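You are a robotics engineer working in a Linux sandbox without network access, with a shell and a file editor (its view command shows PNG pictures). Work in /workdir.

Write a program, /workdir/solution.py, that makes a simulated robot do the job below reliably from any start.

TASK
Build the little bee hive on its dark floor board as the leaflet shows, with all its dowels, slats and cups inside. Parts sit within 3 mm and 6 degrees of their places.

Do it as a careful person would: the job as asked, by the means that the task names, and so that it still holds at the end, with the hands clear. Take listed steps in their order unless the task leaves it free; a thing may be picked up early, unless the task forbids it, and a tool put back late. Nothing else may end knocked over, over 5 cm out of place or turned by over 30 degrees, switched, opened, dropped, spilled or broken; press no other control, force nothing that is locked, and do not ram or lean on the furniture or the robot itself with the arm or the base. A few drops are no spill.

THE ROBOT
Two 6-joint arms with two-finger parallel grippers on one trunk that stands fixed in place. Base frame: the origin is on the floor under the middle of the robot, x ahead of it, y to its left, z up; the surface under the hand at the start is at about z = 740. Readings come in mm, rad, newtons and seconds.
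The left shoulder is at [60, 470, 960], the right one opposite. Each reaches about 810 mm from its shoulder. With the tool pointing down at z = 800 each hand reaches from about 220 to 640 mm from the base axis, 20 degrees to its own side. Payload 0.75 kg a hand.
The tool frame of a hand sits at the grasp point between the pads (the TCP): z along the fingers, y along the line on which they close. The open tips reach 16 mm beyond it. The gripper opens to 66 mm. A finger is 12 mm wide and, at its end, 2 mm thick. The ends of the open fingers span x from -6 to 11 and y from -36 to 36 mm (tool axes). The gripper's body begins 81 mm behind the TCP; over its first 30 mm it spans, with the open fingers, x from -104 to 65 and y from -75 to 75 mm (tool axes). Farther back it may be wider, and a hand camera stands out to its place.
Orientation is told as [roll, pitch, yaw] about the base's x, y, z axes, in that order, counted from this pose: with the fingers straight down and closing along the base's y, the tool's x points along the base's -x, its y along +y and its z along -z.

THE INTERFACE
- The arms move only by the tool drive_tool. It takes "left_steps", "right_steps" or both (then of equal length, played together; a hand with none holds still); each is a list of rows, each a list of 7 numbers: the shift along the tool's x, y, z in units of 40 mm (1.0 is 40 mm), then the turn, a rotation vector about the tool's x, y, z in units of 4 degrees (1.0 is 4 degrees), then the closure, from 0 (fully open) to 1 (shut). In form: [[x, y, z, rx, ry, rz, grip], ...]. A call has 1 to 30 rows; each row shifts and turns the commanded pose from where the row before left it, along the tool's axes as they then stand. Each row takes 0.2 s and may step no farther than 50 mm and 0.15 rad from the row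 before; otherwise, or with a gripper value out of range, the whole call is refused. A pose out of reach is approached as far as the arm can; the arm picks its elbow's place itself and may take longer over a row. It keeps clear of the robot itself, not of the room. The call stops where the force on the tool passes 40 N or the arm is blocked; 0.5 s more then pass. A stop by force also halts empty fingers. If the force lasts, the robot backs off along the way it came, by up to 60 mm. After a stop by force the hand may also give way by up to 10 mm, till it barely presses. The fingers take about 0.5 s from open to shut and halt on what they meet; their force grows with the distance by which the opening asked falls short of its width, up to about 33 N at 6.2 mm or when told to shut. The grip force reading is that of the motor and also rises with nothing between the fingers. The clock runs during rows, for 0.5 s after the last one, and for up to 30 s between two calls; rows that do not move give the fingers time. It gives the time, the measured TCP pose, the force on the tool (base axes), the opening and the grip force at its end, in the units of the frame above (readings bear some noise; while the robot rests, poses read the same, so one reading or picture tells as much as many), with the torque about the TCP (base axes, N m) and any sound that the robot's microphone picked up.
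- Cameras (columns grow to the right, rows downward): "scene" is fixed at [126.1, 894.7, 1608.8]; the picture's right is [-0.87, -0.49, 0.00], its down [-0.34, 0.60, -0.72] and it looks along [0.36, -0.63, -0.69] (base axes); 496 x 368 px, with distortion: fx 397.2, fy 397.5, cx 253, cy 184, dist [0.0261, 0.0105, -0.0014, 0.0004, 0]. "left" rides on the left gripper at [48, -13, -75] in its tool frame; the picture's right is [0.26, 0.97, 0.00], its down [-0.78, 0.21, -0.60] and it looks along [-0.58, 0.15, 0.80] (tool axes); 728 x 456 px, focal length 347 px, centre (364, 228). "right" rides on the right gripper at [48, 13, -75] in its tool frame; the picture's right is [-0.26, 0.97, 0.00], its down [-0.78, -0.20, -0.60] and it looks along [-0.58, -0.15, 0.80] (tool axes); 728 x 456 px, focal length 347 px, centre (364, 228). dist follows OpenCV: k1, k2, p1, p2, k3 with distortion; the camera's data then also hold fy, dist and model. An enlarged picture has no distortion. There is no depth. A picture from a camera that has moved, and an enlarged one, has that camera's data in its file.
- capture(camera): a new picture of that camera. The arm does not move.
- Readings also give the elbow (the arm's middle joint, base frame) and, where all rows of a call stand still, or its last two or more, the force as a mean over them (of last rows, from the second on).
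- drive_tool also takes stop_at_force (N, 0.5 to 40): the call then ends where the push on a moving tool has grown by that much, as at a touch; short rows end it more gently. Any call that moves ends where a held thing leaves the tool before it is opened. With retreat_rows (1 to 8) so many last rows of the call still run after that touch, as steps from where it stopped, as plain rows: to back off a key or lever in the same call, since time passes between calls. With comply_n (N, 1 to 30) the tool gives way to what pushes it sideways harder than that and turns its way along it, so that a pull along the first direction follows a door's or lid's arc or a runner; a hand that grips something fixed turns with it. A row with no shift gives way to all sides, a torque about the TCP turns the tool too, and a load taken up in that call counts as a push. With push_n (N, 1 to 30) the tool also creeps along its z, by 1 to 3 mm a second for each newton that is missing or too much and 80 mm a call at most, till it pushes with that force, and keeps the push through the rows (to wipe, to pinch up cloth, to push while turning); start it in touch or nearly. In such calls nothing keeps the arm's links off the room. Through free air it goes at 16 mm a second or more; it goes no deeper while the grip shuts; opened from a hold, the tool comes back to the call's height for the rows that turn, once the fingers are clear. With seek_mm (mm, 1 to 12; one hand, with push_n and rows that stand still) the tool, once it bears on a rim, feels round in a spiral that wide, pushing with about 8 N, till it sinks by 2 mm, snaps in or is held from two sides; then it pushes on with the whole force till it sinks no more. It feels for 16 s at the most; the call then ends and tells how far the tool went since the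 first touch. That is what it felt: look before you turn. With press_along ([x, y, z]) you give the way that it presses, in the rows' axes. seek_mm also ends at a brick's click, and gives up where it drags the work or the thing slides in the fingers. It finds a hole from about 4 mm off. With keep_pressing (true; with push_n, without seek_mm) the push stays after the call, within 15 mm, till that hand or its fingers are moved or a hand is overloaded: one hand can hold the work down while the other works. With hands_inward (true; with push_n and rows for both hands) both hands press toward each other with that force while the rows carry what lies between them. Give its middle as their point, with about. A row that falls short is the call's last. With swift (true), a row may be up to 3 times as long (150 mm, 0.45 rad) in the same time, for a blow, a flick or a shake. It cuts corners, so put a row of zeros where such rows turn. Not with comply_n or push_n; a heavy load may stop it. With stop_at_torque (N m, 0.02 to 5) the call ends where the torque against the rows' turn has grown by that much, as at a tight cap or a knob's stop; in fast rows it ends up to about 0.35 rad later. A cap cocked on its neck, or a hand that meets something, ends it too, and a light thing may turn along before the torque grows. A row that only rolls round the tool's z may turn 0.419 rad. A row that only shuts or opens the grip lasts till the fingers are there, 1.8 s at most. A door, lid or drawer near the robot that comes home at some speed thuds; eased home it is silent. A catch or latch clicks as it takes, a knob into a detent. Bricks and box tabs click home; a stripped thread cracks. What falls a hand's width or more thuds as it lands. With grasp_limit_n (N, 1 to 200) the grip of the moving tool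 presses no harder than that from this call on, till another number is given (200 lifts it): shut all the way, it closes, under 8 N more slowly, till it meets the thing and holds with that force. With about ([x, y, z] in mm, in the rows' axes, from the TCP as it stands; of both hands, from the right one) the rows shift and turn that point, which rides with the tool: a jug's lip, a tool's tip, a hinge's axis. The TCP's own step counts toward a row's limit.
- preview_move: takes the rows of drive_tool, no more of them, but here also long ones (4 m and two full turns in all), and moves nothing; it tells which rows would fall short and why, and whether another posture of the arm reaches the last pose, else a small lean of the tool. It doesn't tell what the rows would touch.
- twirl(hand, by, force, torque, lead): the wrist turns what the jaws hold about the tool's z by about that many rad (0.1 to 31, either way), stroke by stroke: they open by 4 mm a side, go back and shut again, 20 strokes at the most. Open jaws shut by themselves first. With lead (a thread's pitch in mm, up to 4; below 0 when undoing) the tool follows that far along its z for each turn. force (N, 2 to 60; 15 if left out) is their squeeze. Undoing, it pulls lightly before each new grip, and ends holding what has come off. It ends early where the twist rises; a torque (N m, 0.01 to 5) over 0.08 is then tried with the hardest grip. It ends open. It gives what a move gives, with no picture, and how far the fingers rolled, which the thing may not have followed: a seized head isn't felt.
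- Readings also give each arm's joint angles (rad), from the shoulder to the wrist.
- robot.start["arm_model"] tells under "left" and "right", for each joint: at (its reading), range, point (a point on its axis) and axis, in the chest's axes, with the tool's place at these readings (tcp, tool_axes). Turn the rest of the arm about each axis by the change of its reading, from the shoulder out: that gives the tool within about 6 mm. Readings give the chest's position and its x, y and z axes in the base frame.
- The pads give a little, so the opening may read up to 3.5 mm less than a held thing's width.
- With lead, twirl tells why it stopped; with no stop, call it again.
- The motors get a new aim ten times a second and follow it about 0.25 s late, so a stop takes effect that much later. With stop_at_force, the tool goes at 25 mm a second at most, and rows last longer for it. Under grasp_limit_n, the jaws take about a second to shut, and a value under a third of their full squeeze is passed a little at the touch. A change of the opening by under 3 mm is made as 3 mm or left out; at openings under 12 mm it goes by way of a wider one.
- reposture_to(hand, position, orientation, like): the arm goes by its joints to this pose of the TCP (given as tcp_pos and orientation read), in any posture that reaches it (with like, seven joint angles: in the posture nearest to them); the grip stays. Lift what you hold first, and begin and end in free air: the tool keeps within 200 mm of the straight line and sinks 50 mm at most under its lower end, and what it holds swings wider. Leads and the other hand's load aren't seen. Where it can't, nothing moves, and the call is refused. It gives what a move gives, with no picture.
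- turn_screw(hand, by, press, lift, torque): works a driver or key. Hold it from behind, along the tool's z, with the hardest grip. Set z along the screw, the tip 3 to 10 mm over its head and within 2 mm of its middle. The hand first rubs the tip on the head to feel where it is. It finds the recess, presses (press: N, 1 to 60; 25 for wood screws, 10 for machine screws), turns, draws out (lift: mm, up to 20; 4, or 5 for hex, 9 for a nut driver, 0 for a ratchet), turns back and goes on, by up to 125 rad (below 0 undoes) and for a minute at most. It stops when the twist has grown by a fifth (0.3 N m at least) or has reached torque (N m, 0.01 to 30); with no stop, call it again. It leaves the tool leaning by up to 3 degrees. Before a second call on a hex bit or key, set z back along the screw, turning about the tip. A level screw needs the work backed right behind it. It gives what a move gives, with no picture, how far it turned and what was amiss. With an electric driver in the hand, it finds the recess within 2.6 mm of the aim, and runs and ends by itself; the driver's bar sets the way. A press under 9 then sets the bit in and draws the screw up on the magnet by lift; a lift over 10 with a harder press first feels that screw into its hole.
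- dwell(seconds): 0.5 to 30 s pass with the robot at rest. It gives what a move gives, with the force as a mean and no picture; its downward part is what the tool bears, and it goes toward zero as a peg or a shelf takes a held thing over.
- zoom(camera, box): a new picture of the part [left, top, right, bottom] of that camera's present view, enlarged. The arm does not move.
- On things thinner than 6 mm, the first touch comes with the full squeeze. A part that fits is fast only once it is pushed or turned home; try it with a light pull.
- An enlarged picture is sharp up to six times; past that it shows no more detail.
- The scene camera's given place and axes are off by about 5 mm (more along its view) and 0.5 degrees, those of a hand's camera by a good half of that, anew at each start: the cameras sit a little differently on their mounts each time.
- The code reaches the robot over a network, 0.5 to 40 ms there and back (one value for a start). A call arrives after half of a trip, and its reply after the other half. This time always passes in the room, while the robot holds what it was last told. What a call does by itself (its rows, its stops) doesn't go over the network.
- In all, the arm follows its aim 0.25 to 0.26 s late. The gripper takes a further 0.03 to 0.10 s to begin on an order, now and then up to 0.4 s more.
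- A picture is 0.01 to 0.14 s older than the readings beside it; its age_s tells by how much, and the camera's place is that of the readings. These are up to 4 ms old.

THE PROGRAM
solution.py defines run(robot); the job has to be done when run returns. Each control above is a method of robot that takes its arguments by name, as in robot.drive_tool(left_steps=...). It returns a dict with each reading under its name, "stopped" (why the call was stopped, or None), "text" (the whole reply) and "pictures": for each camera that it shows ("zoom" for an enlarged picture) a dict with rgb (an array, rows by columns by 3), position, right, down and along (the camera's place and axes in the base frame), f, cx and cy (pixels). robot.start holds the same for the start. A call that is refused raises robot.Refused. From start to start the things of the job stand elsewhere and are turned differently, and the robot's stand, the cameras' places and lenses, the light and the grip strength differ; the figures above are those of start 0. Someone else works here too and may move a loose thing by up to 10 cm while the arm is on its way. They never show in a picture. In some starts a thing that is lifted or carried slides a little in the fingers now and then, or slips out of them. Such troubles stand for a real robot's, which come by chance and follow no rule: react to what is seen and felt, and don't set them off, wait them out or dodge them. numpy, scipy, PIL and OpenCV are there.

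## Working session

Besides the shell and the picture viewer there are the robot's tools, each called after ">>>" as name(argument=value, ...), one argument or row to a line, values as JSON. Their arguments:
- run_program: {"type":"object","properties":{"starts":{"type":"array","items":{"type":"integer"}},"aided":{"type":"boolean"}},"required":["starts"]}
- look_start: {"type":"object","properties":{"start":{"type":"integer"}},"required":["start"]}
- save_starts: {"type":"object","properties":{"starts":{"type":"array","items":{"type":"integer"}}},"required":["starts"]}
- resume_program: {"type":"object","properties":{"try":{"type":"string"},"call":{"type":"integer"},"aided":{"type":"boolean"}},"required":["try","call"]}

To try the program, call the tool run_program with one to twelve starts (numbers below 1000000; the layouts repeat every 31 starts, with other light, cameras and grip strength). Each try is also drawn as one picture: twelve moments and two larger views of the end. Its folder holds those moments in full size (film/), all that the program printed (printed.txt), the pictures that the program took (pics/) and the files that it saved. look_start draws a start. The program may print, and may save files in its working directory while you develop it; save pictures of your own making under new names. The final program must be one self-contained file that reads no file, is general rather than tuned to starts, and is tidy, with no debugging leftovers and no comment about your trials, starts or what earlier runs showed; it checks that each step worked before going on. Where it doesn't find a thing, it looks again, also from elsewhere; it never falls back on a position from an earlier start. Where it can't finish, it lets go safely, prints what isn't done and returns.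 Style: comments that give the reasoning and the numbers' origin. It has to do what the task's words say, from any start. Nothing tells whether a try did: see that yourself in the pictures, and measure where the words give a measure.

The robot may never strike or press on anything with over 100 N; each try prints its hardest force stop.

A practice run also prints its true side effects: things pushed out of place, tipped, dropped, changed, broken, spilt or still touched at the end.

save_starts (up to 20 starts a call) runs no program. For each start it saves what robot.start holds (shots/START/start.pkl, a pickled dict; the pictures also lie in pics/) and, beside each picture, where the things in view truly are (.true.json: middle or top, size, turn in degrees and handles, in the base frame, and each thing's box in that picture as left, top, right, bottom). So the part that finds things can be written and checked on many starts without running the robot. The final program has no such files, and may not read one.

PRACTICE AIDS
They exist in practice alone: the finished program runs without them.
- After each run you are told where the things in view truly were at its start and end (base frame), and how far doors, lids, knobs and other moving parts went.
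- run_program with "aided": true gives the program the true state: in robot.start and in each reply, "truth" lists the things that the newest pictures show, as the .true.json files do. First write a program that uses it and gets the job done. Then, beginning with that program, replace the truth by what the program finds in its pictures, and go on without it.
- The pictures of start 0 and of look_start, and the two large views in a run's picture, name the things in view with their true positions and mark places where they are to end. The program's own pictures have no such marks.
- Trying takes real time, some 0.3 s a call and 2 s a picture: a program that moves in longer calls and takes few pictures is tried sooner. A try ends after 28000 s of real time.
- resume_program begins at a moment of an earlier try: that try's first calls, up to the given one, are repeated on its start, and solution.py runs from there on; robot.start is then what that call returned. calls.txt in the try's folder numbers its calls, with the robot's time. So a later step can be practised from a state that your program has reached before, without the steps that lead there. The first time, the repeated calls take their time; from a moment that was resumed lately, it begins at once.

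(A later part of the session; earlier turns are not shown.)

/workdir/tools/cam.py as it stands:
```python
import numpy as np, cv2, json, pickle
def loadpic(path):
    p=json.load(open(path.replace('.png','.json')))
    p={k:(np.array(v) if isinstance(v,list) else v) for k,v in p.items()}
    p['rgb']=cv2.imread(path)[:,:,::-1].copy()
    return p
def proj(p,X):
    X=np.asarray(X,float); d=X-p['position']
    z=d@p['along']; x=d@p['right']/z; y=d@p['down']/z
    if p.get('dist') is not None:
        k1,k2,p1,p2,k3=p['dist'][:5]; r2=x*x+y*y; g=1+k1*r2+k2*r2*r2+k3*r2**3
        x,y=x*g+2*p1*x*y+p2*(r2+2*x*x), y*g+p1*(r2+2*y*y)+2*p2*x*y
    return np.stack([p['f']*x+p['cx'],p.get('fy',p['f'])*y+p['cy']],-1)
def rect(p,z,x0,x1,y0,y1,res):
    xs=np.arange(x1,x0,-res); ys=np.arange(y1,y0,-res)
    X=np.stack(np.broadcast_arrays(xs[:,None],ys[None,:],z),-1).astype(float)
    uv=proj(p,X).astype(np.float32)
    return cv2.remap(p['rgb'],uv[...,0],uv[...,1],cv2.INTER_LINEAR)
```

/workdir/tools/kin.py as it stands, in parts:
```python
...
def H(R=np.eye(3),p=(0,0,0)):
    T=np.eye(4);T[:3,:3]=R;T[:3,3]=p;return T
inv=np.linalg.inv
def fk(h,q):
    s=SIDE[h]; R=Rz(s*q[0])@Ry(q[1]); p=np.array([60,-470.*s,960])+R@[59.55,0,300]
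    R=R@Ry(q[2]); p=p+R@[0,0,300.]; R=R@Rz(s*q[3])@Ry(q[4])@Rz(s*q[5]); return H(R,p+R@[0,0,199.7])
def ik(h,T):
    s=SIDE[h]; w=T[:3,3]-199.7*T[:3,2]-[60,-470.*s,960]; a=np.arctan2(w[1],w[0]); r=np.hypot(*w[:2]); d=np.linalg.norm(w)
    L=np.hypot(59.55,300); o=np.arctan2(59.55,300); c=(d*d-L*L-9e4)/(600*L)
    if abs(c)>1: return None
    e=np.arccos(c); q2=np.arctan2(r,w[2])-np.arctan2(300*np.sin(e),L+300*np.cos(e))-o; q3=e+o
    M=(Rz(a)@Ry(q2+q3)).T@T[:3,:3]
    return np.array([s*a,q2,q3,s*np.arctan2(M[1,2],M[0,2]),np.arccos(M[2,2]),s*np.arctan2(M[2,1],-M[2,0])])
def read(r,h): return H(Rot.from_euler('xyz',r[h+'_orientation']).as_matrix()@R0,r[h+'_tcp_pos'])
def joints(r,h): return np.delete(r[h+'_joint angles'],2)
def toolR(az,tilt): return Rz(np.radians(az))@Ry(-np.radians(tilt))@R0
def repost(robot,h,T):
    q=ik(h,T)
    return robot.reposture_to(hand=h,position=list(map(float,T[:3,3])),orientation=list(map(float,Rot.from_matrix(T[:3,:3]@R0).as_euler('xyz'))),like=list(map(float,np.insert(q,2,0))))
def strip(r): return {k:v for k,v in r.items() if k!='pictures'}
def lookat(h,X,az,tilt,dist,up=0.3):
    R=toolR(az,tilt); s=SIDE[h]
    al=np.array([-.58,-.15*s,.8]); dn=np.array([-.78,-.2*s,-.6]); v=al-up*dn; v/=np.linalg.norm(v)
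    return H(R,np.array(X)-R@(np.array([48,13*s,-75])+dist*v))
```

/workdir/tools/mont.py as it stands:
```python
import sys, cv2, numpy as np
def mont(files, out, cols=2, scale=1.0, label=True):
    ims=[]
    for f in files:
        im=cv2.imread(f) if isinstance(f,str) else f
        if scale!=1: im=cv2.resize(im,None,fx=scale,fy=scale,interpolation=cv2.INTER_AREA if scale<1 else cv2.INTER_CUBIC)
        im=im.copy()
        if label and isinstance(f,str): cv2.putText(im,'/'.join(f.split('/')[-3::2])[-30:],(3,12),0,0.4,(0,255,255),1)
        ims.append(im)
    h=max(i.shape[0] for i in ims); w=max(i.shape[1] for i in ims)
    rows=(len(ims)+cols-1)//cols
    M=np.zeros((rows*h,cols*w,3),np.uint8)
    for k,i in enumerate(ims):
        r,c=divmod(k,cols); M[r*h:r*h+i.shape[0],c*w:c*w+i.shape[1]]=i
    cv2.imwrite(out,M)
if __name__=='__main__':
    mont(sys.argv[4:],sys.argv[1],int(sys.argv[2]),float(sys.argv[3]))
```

View /workdir/view/a.png

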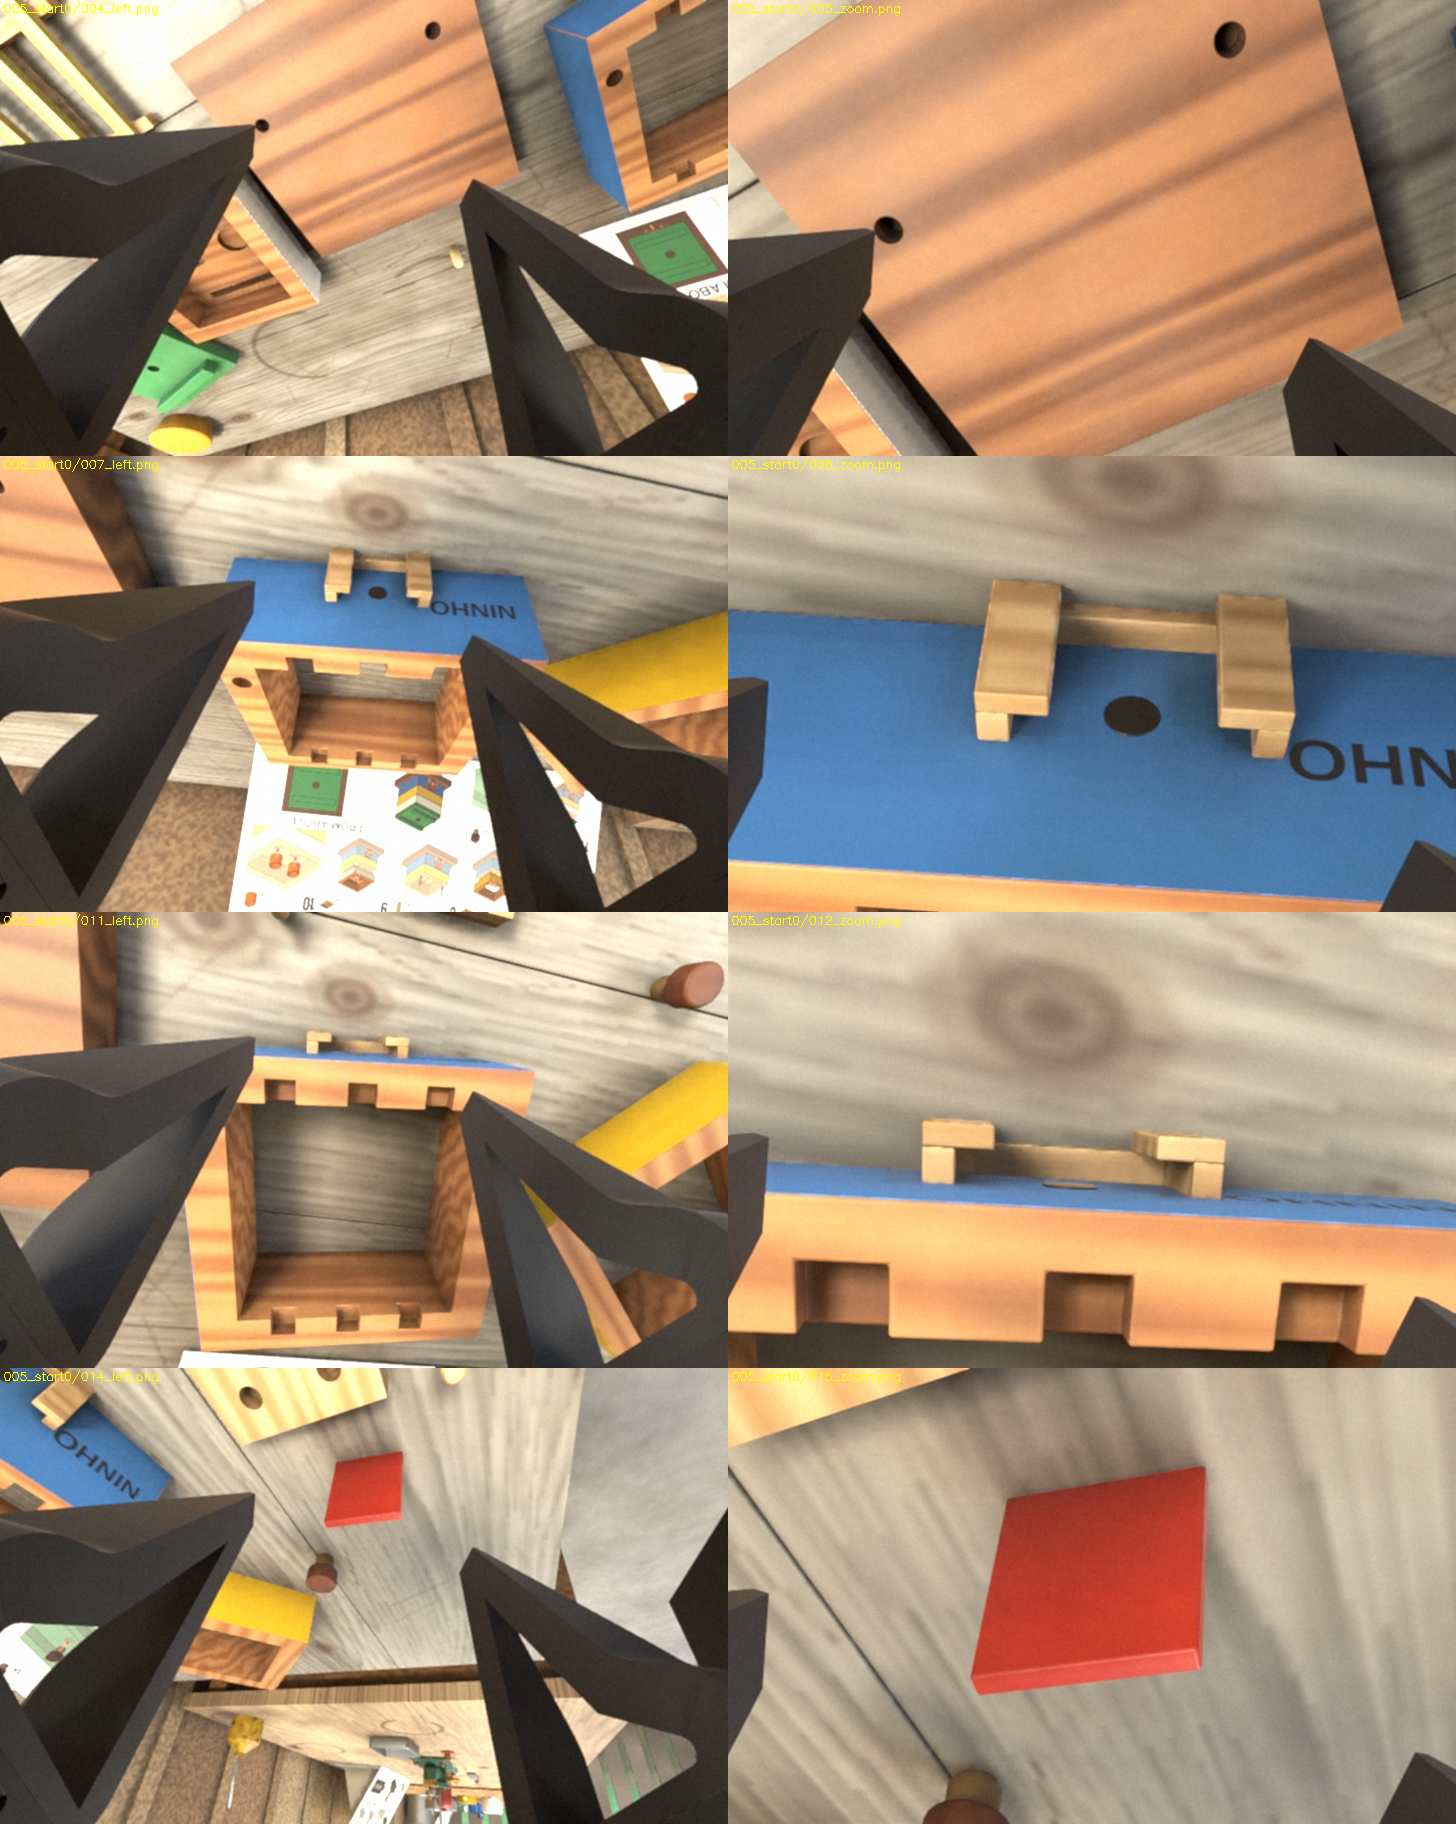

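View /workdir/view/b.png

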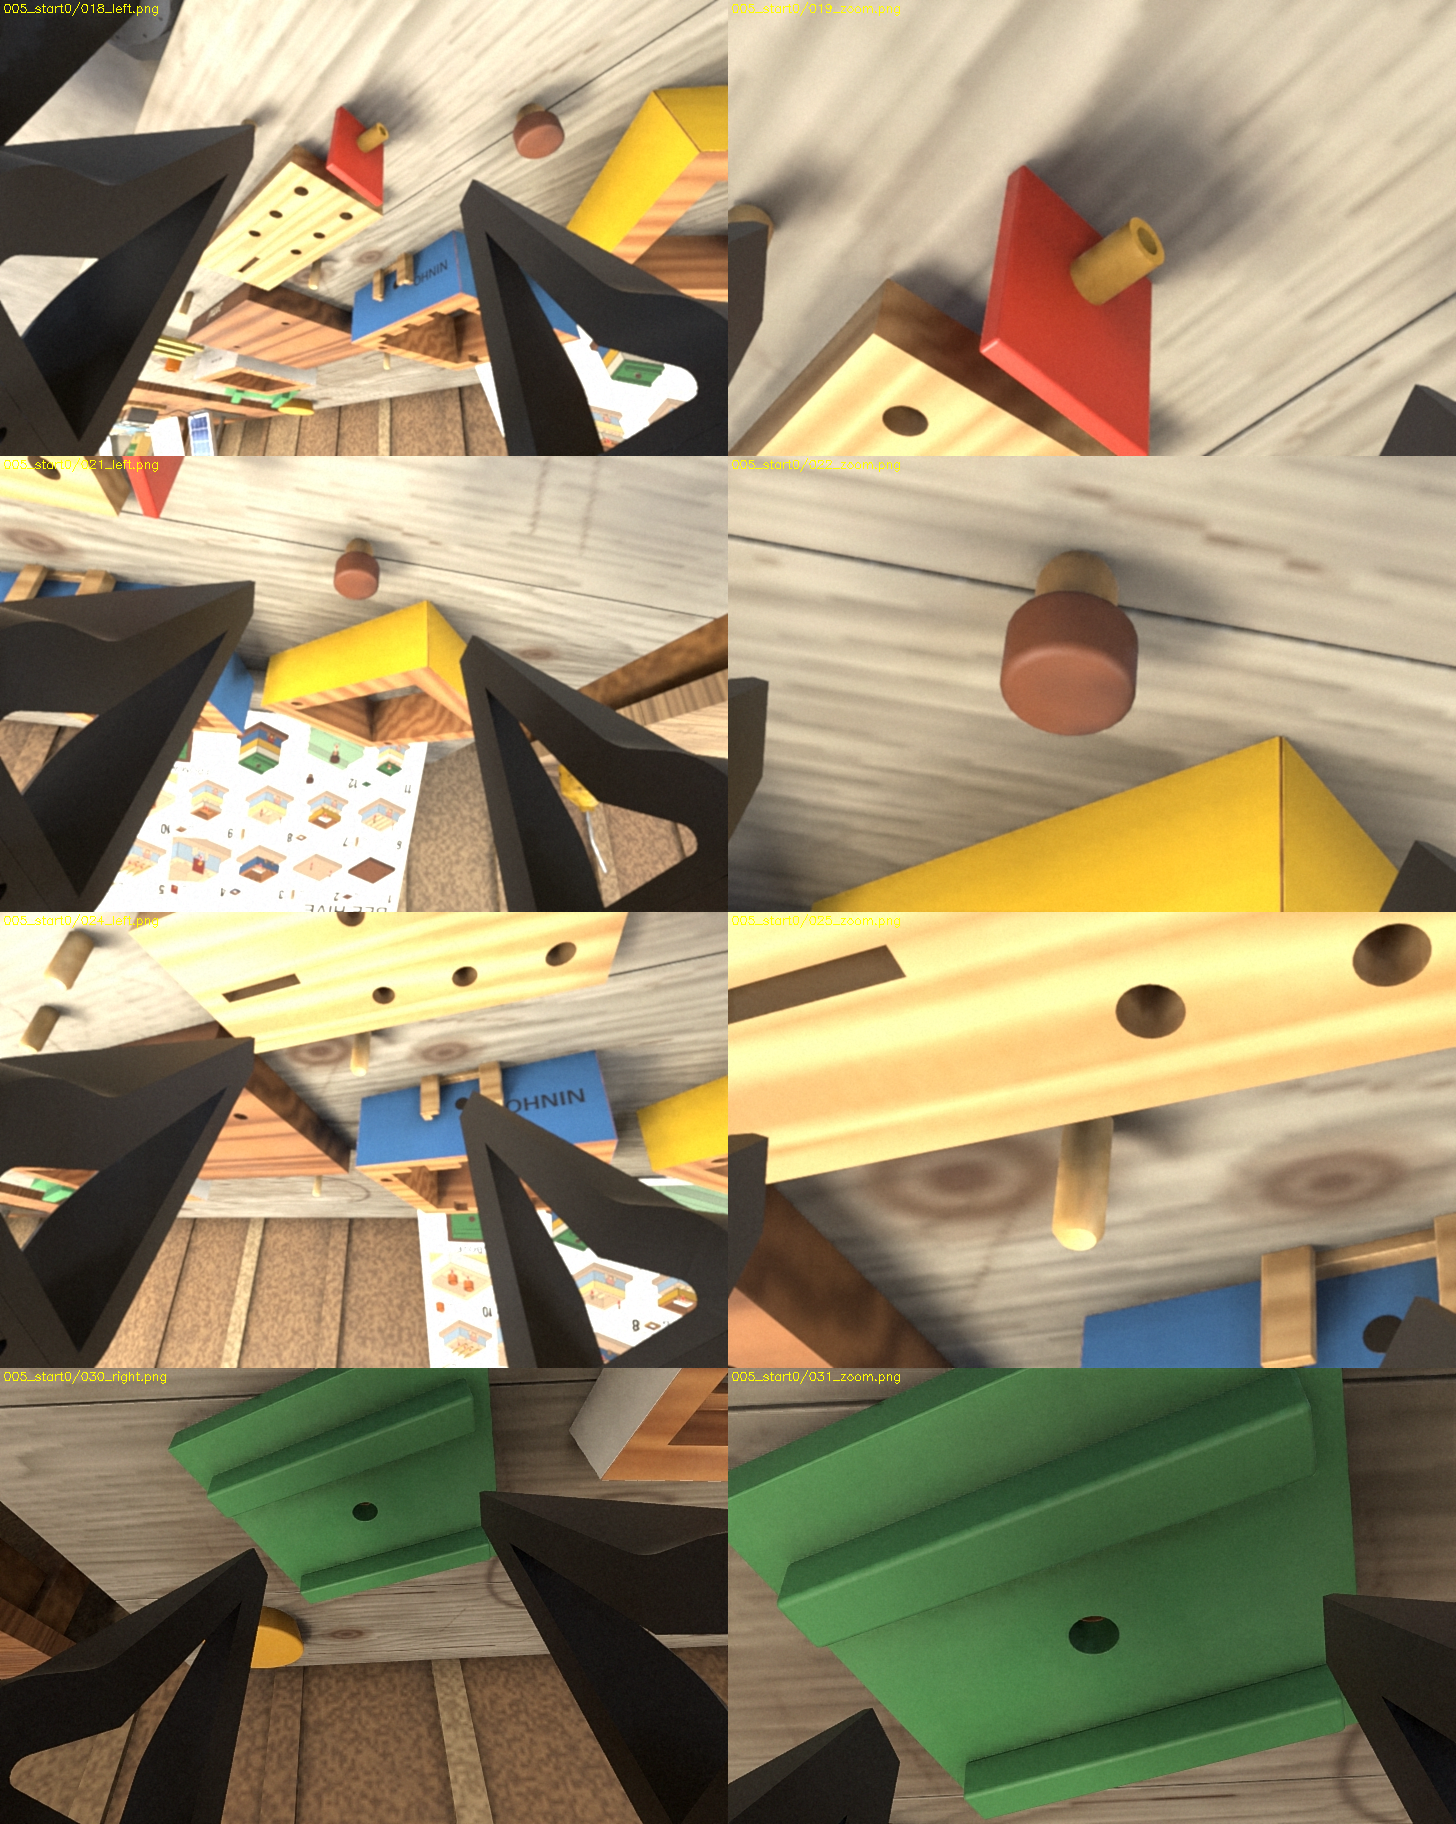

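```bash
cd /workdir; cat > tools/meas.py <<'EOF'
import sys; sys.path.insert(0,'/workdir/tools')
from cam import *; from kin import *; from mont import mont
from scipy.optimize import least_squares
np.set_printoptions(precision=3,suppress=True,linewidth=170)
def setpose(p,T):
    p=dict(p); p['right'],p['down'],p['along'],p['position']=T[:3,0],T[:3,1],T[:3,2],T[:3,3]; return p
def getpose(p): return H(np.stack([p['right'],p['down'],p['along']],1),p['position'])
def tw(x): return H(Rot.from_rotvec(x[3:]).as_matrix(),x[:3])
def pnp(p,X,uv,T0):
    r=least_squares(lambda x:(proj(setpose(p,T0@tw(x)),X)-0.5-np.array(uv)).ravel(),np.zeros(6),x_scale=[1,1,1,.003,.003,.003])
    return T0@tw(r.x),r.fun
def plane(p,o,u,v,nu,nv,res,grid=10):
    a=np.arange(nu[0],nu[1],res); b=np.arange(nv[0],nv[1],res)
    X=np.array(o)+a[None,:,None]*np.array(u)+b[:,None,None]*np.array(v)
    uv=(proj(p,X)-0.5).astype(np.float32); im=cv2.remap(p['rgb'],uv[...,0],uv[...,1],cv2.INTER_CUBIC)[:,:,::-1].copy()
    ov=im.copy()
    for g in range(int(np.ceil(nu[0]/grid))*grid,int(nu[1])+1,grid):
        x=int(round((g-nu[0])/res)); cv2.line(ov,(x,0),(x,9999),(255,255,0),1); cv2.putText(im,str(g),(x+1,10),0,.33,(0,0,0),1)
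    for g in range(int(np.ceil(nv[0]/grid))*grid,int(nv[1])+1,grid):
        y=int(round((g-nv[0])/res)); cv2.line(ov,(0,y),(9999,y),(255,255,0),1); cv2.putText(im,str(g),(0,y-1),0,.33,(0,0,0),1)
    return cv2.addWeighted(im,.7,ov,.3,0)
EOF
python3 - <<'EOF'
import sys; sys.path.insert(0,'tools')
from meas import *
log=pickle.load(open('runs/005_start0/log.pkl','rb'))
for h,T,r,p in log:
    Tr=read(r,h); C=inv(Tr)@getpose(p); D=inv(T)@Tr
    print(h,C[:3,3].round(1),Rot.from_matrix(C[:3,:3]).as_euler('ZYX',degrees=True).round(2),'lag',(Tr[:3,3]-T[:3,3]).round(1),joints(r,h)-ik(h,T))
print(log[0][2]['text'][-400:])
EOF
cat > solution.py <<'EOF'
import sys; sys.path.insert(0,'/workdir/tools')
from kin import *
from cam import proj
import time
def run(robot):
    log=[]; t0=time.time()
    sc=robot.start['pictures']['scene']
    def zs(X,w):
        u,v=proj(sc,X); robot.zoom(camera='scene',box=[int(u-w/2),int(v-w*.371),int(u+w/2),int(v+w*.371)])
    def shot(h,X,az,tilt,dist,zooms=(),up=0.3):
        T=lookat(h,X,az,tilt,dist,up)
        if ik(h,T) is None or T[2,3]<840: print('skip',X,az,tilt,dist,T[:3,3]); return
        try: r=repost(robot,h,T)
        except robot.Refused as e: print('refused',e); return
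        r=robot.dwell(seconds=.5)
        c=robot.capture(camera=h)
        for z in zooms: robot.zoom(camera=h,box=z)
        log.append((h,T,strip(r),c['pictures'][h]))
    Z2=[[182,0,546,228]]
    repost(robot,'right',H(toolR(0,0),[330,-470,1050]))
    repost(robot,'left',H(toolR(0,0),[250,520,1100]))
    for X,w in [([495,110,760],130),([560,358,770],130),([562,583,765],150),([553,-85,762],90),([664,-291,760],83),([366,-93,756],90),([380,330,756],130)]: zs(X,w)
    shot('left',[495,110,760],-40,-5,370,Z2,up=.33)
    shot('left',[560,358,800],0,0,330,Z2,up=.33)
    shot('left',[562,583,790],0,0,330,Z2,up=.33)
    shot('left',[450,400,740],0,0,400)
    shot('right',[553,-85,785],40,10,330,Z2,up=.33)
    shot('right',[664,-291,760],10,10,330,Z2,up=.33)
    shot('right',[664,-291,760],10,50,300,Z2,up=.33)
    pickle.dump(log,open('log.pkl','wb'))
EOF
```

```text
right [ 49.6  12.5 -74.4] [104.85   0.   -36.74] lag [  1.3   1.2 -11. ] [ 0.003  0.026  0.    -0.003  0.001  0.007]
left [ 47.7 -12.4 -75.5] [ 75.13  -0.01 -36.72] lag [ -2.1   4.6 -10. ] [-0.004  0.008  0.018  0.002  0.003  0.008]
left [ 47.8 -12.3 -75.2] [ 75.17  -0.05 -36.72] lag [ -3.5  -0.6 -10.2] [ 0.005  0.028 -0.005  0.008  0.011 -0.01 ]
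left [ 48.2 -12.4 -75.5] [ 75.16  -0.11 -36.69] lag [-5.3 -1.  -8. ] [ 0.006  0.009  0.015 -0.003 -0.003  0.005]
left [ 47.4 -12.8 -74.9] [ 75.1   -0.14 -36.63] lag [-1.7  1.8 -4. ] [-0.007  0.016  0.     0.008  0.001 -0.011]
left [ 47.9 -12.1 -75.4] [ 75.22   0.04 -36.72] lag [-1.8 -1.3 -4. ] [ 0.007  0.012  0.001 -0.009 -0.002  0.008]
left [ 47.4 -12.6 -75. ] [ 75.13  -0.06 -36.72] lag [-0.4  1.  -0.8] [-0.006  0.004 -0.004 -0.021  0.009  0.018]
left [ 47.7 -12.4 -75.1] [ 75.14  -0.04 -36.77] lag [-5.5  4.4 -4.7] [-0.007  0.003  0.011 -0.019  0.01   0.013]
left [ 47.5 -12.4 -75.3] [ 75.05  -0.01 -36.71] lag [ -2.6  -1.4 -11.2] [ 0.004  0.021  0.016  0.005  0.001 -0.007]
right [ 49.3  12.9 -74.7] [104.74  -0.01 -36.73] lag [ -7.3  -0.5 -11. ] [0.004 0.011 0.013 0.003 0.013 0.002]
right [ 49.3  12.9 -74.9] [104.79  -0.   -36.76] lag [ -2.1  -3.2 -10.1] [-0.005  0.024  0.001  0.011  0.002 -0.015]
right [ 49.1  13.3 -74.4] [104.78  -0.08 -36.76] lag [-2.5 -5.4 -8. ] [-0.003  0.007  0.018  0.    -0.002  0.006]
pos: [416.6, -277.3, 1029.8]
right_orientation: [-0.017, 0.023, -0.005]
right_wrist_force: [3.5, 2.0, 2.1]
right_torque: [-0.05, 0.01, -0.06]
right_finger_gap: 66.0
right_finger_force: 0.1
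right_joint angles: [0.497, 0.176, 0.0, 1.445, -0.003, 1.548, 0.501]
right_elbow: [158.0, -417.1, 1245.0]
chest position: [0.2, -0.0, 960.0]
chest axes: [[1.0, -0.0001, 0.0], [0.0001, 1.0, 0.0], [0.0, 0.0, 1.0]]
```

>>> run_program(
  starts=[0],
)

```text
start 0: the program ran to its end; ended at 21 s after 32 calls; force stops 0; side effects: none; picture: runs/006_start0/film.png
truly, at the start (base frame, mm): nest box middle [560.0, 358.0, 770.0], turned -83.0 degrees; brood box middle [562.0, 583.0, 765.0], turned 46.0 degrees; honey box middle [553.0, -85.0, 762.0], turned -94.0 degrees; hive lid middle [664.0, -291.0, 759.0], turned 109.0 degrees; hive dowel middle [295.0, 409.0, 755.0], turned 66.0 degrees; hive dowel middle [354.0, 120.0, 755.0], turned -124.0 degrees; hive dowel middle [282.0, 331.0, 755.0], turned 144.0 degrees; hive dowel middle [328.0, 192.0, 755.0], turned 146.0 degrees; hive dowel middle [673.0, 140.0, 755.0], turned 144.0 degrees; hive dowel middle [423.0, 298.0, 755.0], turned -6.0 degrees; entrance plate middle [350.0, 462.0, 765.0], turned 173.0 degrees; bamboo slat middle [368.0, -52.0, 756.0], turned -93.0 degrees; bamboo slat middle [366.0, -93.0, 756.0], turned -93.0 degrees; bamboo slat middle [364.0, -134.0, 756.0], turned -93.0 degrees; feeder cup middle [438.0, -220.0, 753.0], turned -124.0 degrees; feeder cup middle [343.0, -224.0, 753.0], turned 143.0 degrees
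truly, at the end (base frame, mm): nest box middle [560.0, 358.0, 770.0], turned -83.0 degrees; brood box middle [562.0, 583.0, 765.0], turned 46.0 degrees; honey box middle [553.0, -85.0, 762.0], turned -94.0 degrees; hive lid middle [664.0, -291.0, 759.0], turned 109.0 degrees; hive dowel middle [295.0, 409.0, 755.0], turned 66.0 degrees; hive dowel middle [354.0, 120.0, 755.0], turned -124.0 degrees; hive dowel middle [282.0, 331.0, 755.0], turned 144.0 degrees; hive dowel middle [328.0, 192.0, 755.0], turned 146.0 degrees; hive dowel middle [673.0, 140.0, 755.0], turned 144.0 degrees; hive dowel middle [423.0, 298.0, 755.0], turned -6.0 degrees; entrance plate middle [350.0, 462.0, 765.0], turned 173.0 degrees; bamboo slat middle [368.0, -52.0, 756.0], turned -93.0 degrees; bamboo slat middle [366.0, -93.0, 756.0], turned -93.0 degrees; bamboo slat middle [364.0, -134.0, 756.0], turned -93.0 degrees; vent bung middle [414.0, 529.0, 754.0], turned 51.0 degrees; slat rest middle [366.0, -93.0, 746.0], turned -93.0 degrees
skip [495, 110, 760] -40 -5 370 [ 452.8534657   123.77627431 1040.59339384]
```

```bash
cd /workdir; p=$(ls -d runs/* | tail -1)/pics; f=($(ls $p/*.png | tail -n +4)); python3 tools/mont.py view/a.png 3 1 ${f[@]:0:6}; python3 tools/mont.py view/b.png 2 1 $(ls $p/*zoom.png | tail -n +8)
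```

```text
(no output)
```

View /workdir/view/a.png

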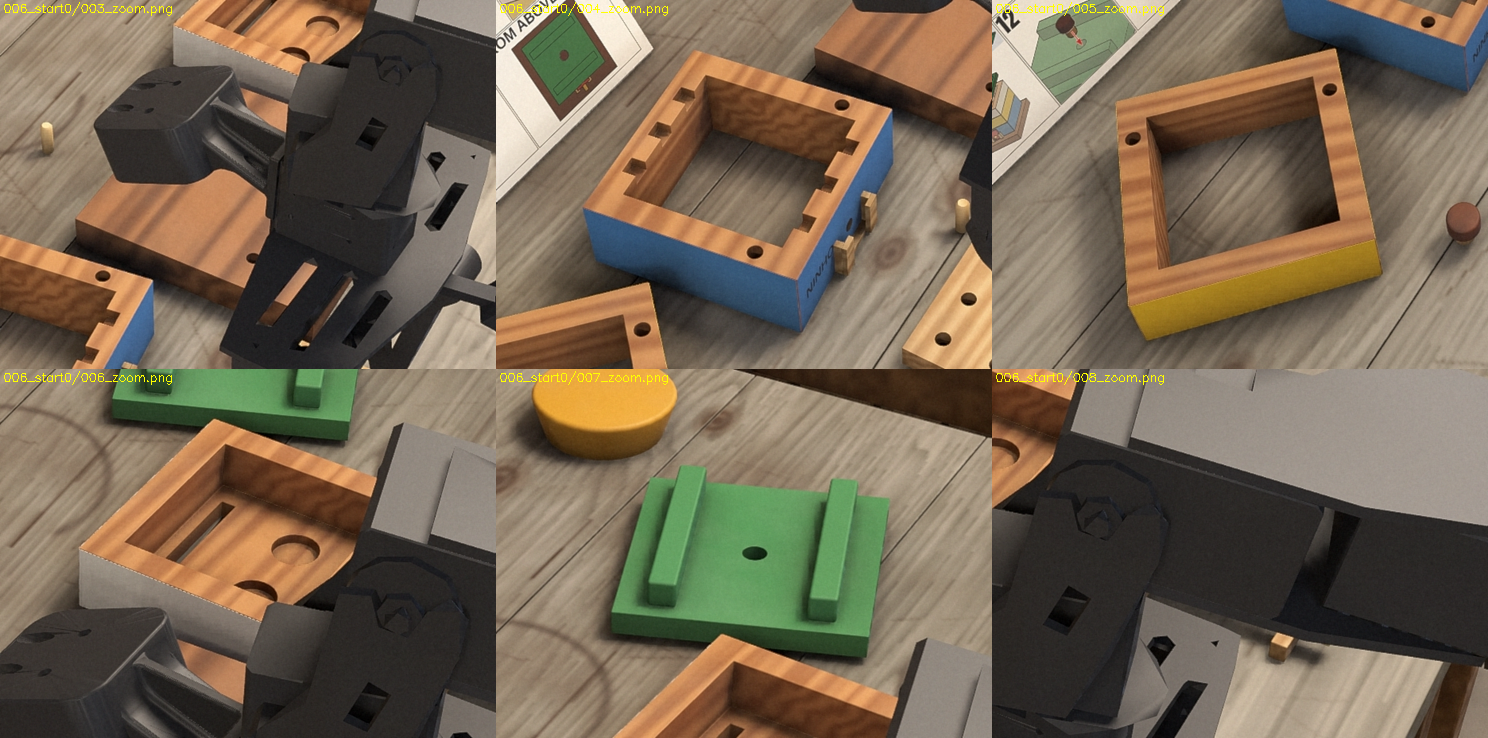

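View /workdir/view/b.png

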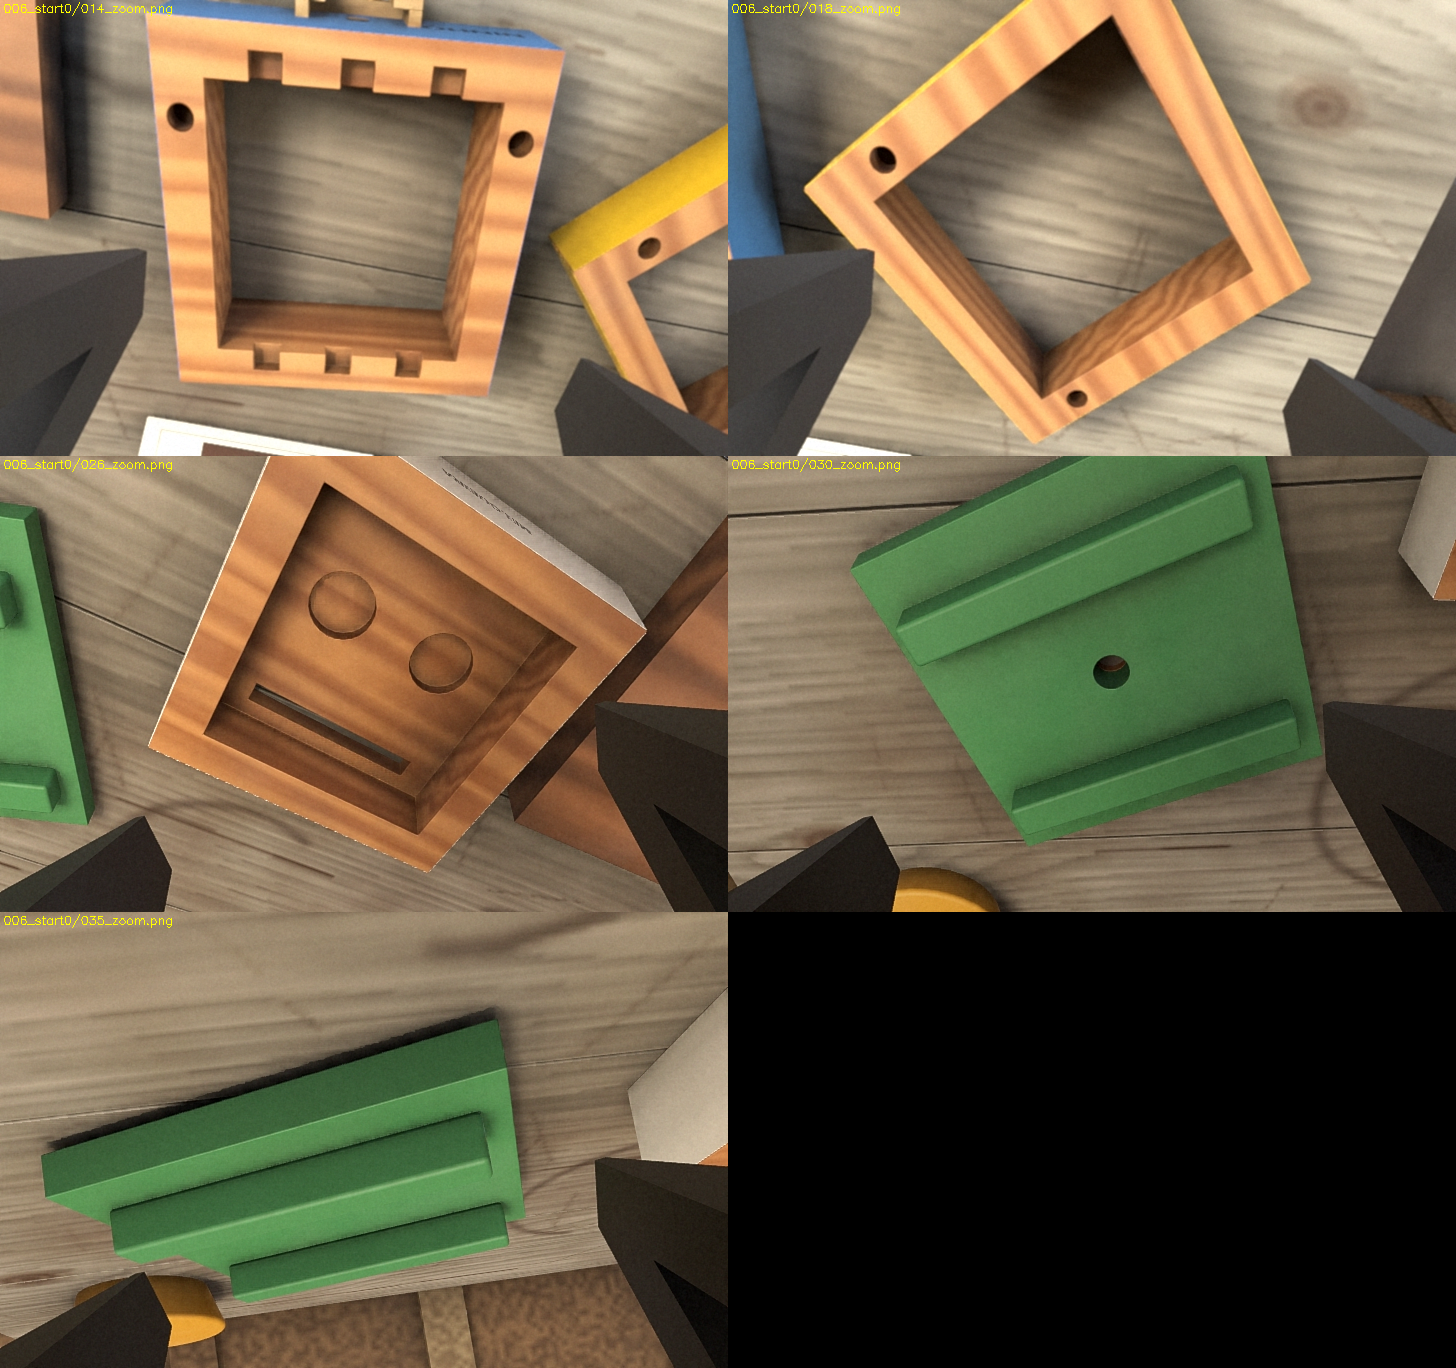

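```bash
cd /workdir; python3 - <<'EOF'
import sys; sys.path.insert(0,'tools')
from meas import *
P='runs/006_start0/pics/'
def fit(f,X,uv,T):
    p=loadpic(f); Tc,res=pnp(p,X,uv,inv(T)@getpose(p)); D=T@Tc; E=getpose(p)
    print(f,np.abs(res).max(),'cam err',(D[:3,3]-E[:3,3]).round(1),np.degrees(Rot.from_matrix(D[:3,:3]@E[:3,:3].T).as_rotvec()).round(1)); return setpose(p,Tc)
sq=lambda z,h=80:[[-h,-h,z],[-h,h,z],[h,h,z],[h,-h,z]]
ims=[]
n=fit(P+'014_zoom.png',sq(60),[(147,18),(564,54),(489,396),(180,381)],H(Rz(np.radians(7)),[565,358.6,740]))
ims.append(plane(n,[0,0,60],[0,1,0],[1,0,0],[-90,90],[-90,90],.25))
b=fit(P+'005_zoom.png',sq(50)+[[80,80,0]],[(124,101),(345,49),(385,238),(138,307),(155,339)][1::-1]+[(138,307),(385,238),(155,339)],H(Rz(np.radians(136)),[562,583,740]))
ims.append(plane(b,[0,0,50],[0,1,0],[1,0,0],[-90,90],[-90,90],.25))
h=fit('runs/003_start0/pics/010_zoom.png',sq(45)+[[-80,-80,0],[-80,80,0]],[(156,152),(577,94),(575,389),(244,422),(171,94),(555,40)],H(Rz(np.radians(-4)),[553,-85,740]))
ims.append(plane(h,[0,0,45],[0,1,0],[1,0,0],[-90,90],[-90,90],.25))
ims.append(plane(h,[0,0,20],[0,1,0],[1,0,0],[-90,90],[-90,90],.25))
mont(ims,'view/a.png',2)
EOF
```

```text
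runs/006_start0/pics/014_zoom.png 1.9578505007021931 cam err [-8.2 -0.7  1.7] [ 1.7 -2.5 -3. ]
runs/006_start0/pics/005_zoom.png 12.550047244981101 cam err [  741.3  -700.4 -1690.4] [ 105.7 -102.7   88.3]
runs/003_start0/pics/010_zoom.png 1.0335913874725406 cam err [-4.5  3.7 -4. ] [-0.4 -3.3  1.1]
```

View /workdir/view/a.png

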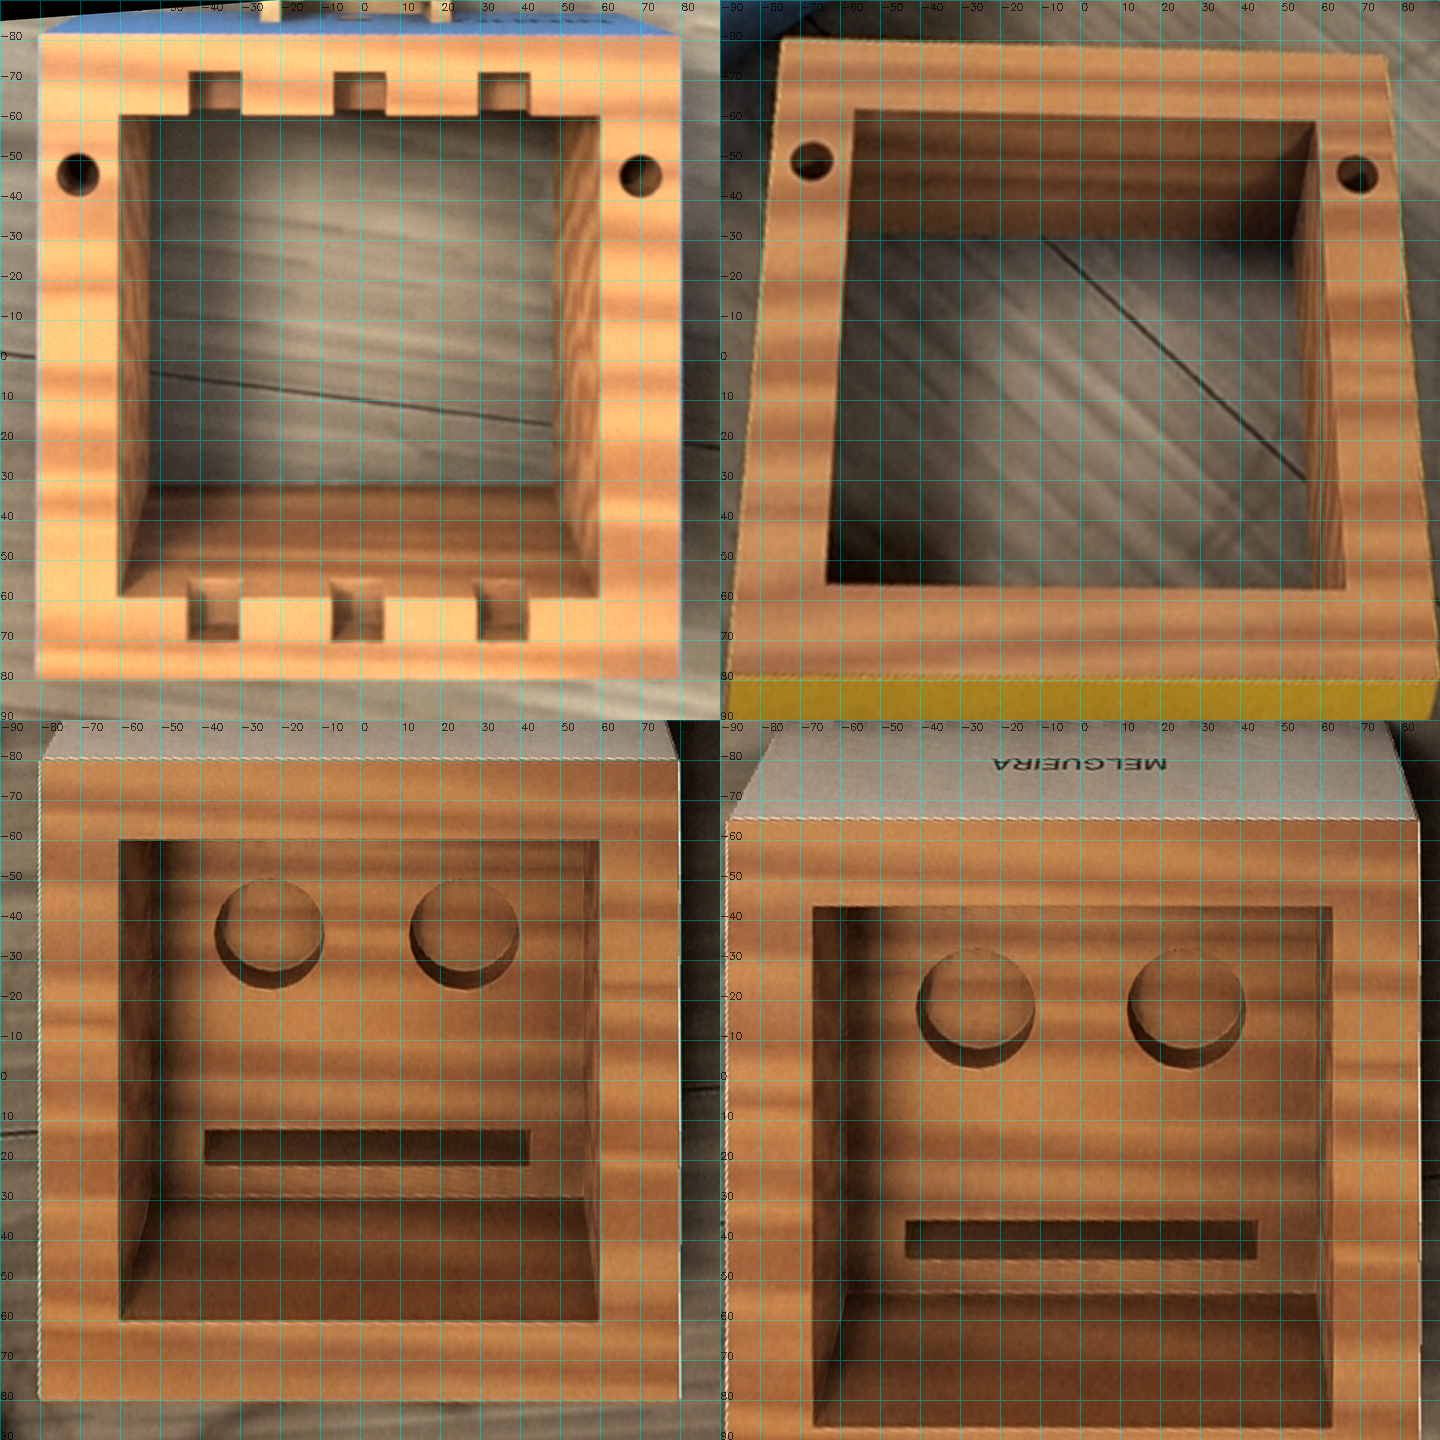

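```bash
cd /workdir; cat > solution.py <<'EOF'
import sys,os,json; sys.path.insert(0,'/workdir/tools')
from kin import *
from cam import proj
import time
FLOOR={0:(495,110),1:(490,120),3:(545,0),5:(490,65)}
def run(robot):
    log=[]; t0=time.time(); s=int(os.getcwd().split('start')[-1]); rng=np.random.default_rng(s)
    tr={}
    for c in ['scene','left','right']:
        for t in json.load(open(f'/workdir/shots/{s}/pics/000_{c}.true.json'))['things']: tr[t['name']]=np.array(t['centre'])
    fl=np.array([*FLOOR[s],760.])
    sc=robot.start['pictures']['scene']
    def zs(X,w):
        u,v=proj(sc,X); return robot.zoom(camera='scene',box=[int(u-w/2),int(v-w*.371),int(u+w/2),int(v+w*.371)])['pictures']['zoom']
    extra=[]
    repost(robot,'right',H(toolR(-20,0),[300,-560,1050]))
    if s==0:
        X=np.array([450,450,1050.]); v=X-sc['position']; v/=np.linalg.norm(v); z=np.cross([0,0,1],v); z/=np.linalg.norm(z)
        for x in (v,np.cross(z,v)):
            T=H(np.stack([x,np.cross(z,x),z],1),X)
            r=repost(robot,'left',T)
            for g in (0,1):
                r=robot.drive_tool(left_steps=[[0,0,0,0,0,0,g]]*2)
                extra.append((strip(r),zs(X-70*z,150),zs(X-20*z,83),robot.capture(camera='left')['pictures']['left']))
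            robot.drive_tool(left_steps=[[0,0,0,0,0,0,0]])
        for g in (.2,.4,.6,.7,.8,.9,1,0):
            r=robot.drive_tool(left_steps=[[0,0,0,0,0,0,g]]); extra.append((strip(r),robot.capture(camera='left')['pictures']['left']))
    for h in ('left','right'):
        n=0
        while n<34:
            X=[fl,tr['nest box'],tr['brood box'] if n%2 else fl][n%3] if h=='left' else [fl,tr['honey box'],tr['hive lid'] if n%2 else fl][n%3]
            a0=np.degrees(np.arctan2(X[1]+470*SIDE[h],X[0]-60))
            T=lookat(h,X+rng.normal(0,20,3)*[1,1,0],a0+rng.uniform(-1,1)*(50 if n%4 else 130),rng.uniform(-15,45),rng.uniform(190,330),.3)
            q=ik(h,T)
            if q is None or T[2,3]<870 or q[2]<.4 or abs(q[5])>2.8 or not .2<q[4]<2.1 or abs(q[3])>2.5: continue
            if (T@[-104,0,-100,1])[2]<880 or (T@[-104,0,-100,1])[0]>720: continue
            try: r=repost(robot,h,T)
            except robot.Refused as e: print('refused',e); n+=1; continue
            r=robot.dwell(seconds=.5)
            log.append((h,T,strip(r),robot.capture(camera=h)['pictures'][h])); n+=1
            if n%8==0:
                for d in (1,-1):
                    T2=fk(h,q+d*np.array([.06,-.04,.04,.1,.1,.1])); repost(robot,h,T2); repost(robot,h,T)
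                    r=robot.dwell(seconds=.5)
                    log.append((h,T,strip(r),robot.capture(camera=h)['pictures'][h]))
        repost(robot,h,H(toolR(-20*SIDE[h],0),[300,-560*SIDE[h],1050]))
    sz=[zs(X,140) for X in (fl,tr['nest box'],tr['honey box'],tr['hive lid'],tr['bamboo slat'])]
    pickle.dump((log,extra,sz),open('log.pkl','wb'))
    print(time.time()-t0)
EOF
```

```text
(no output)
```

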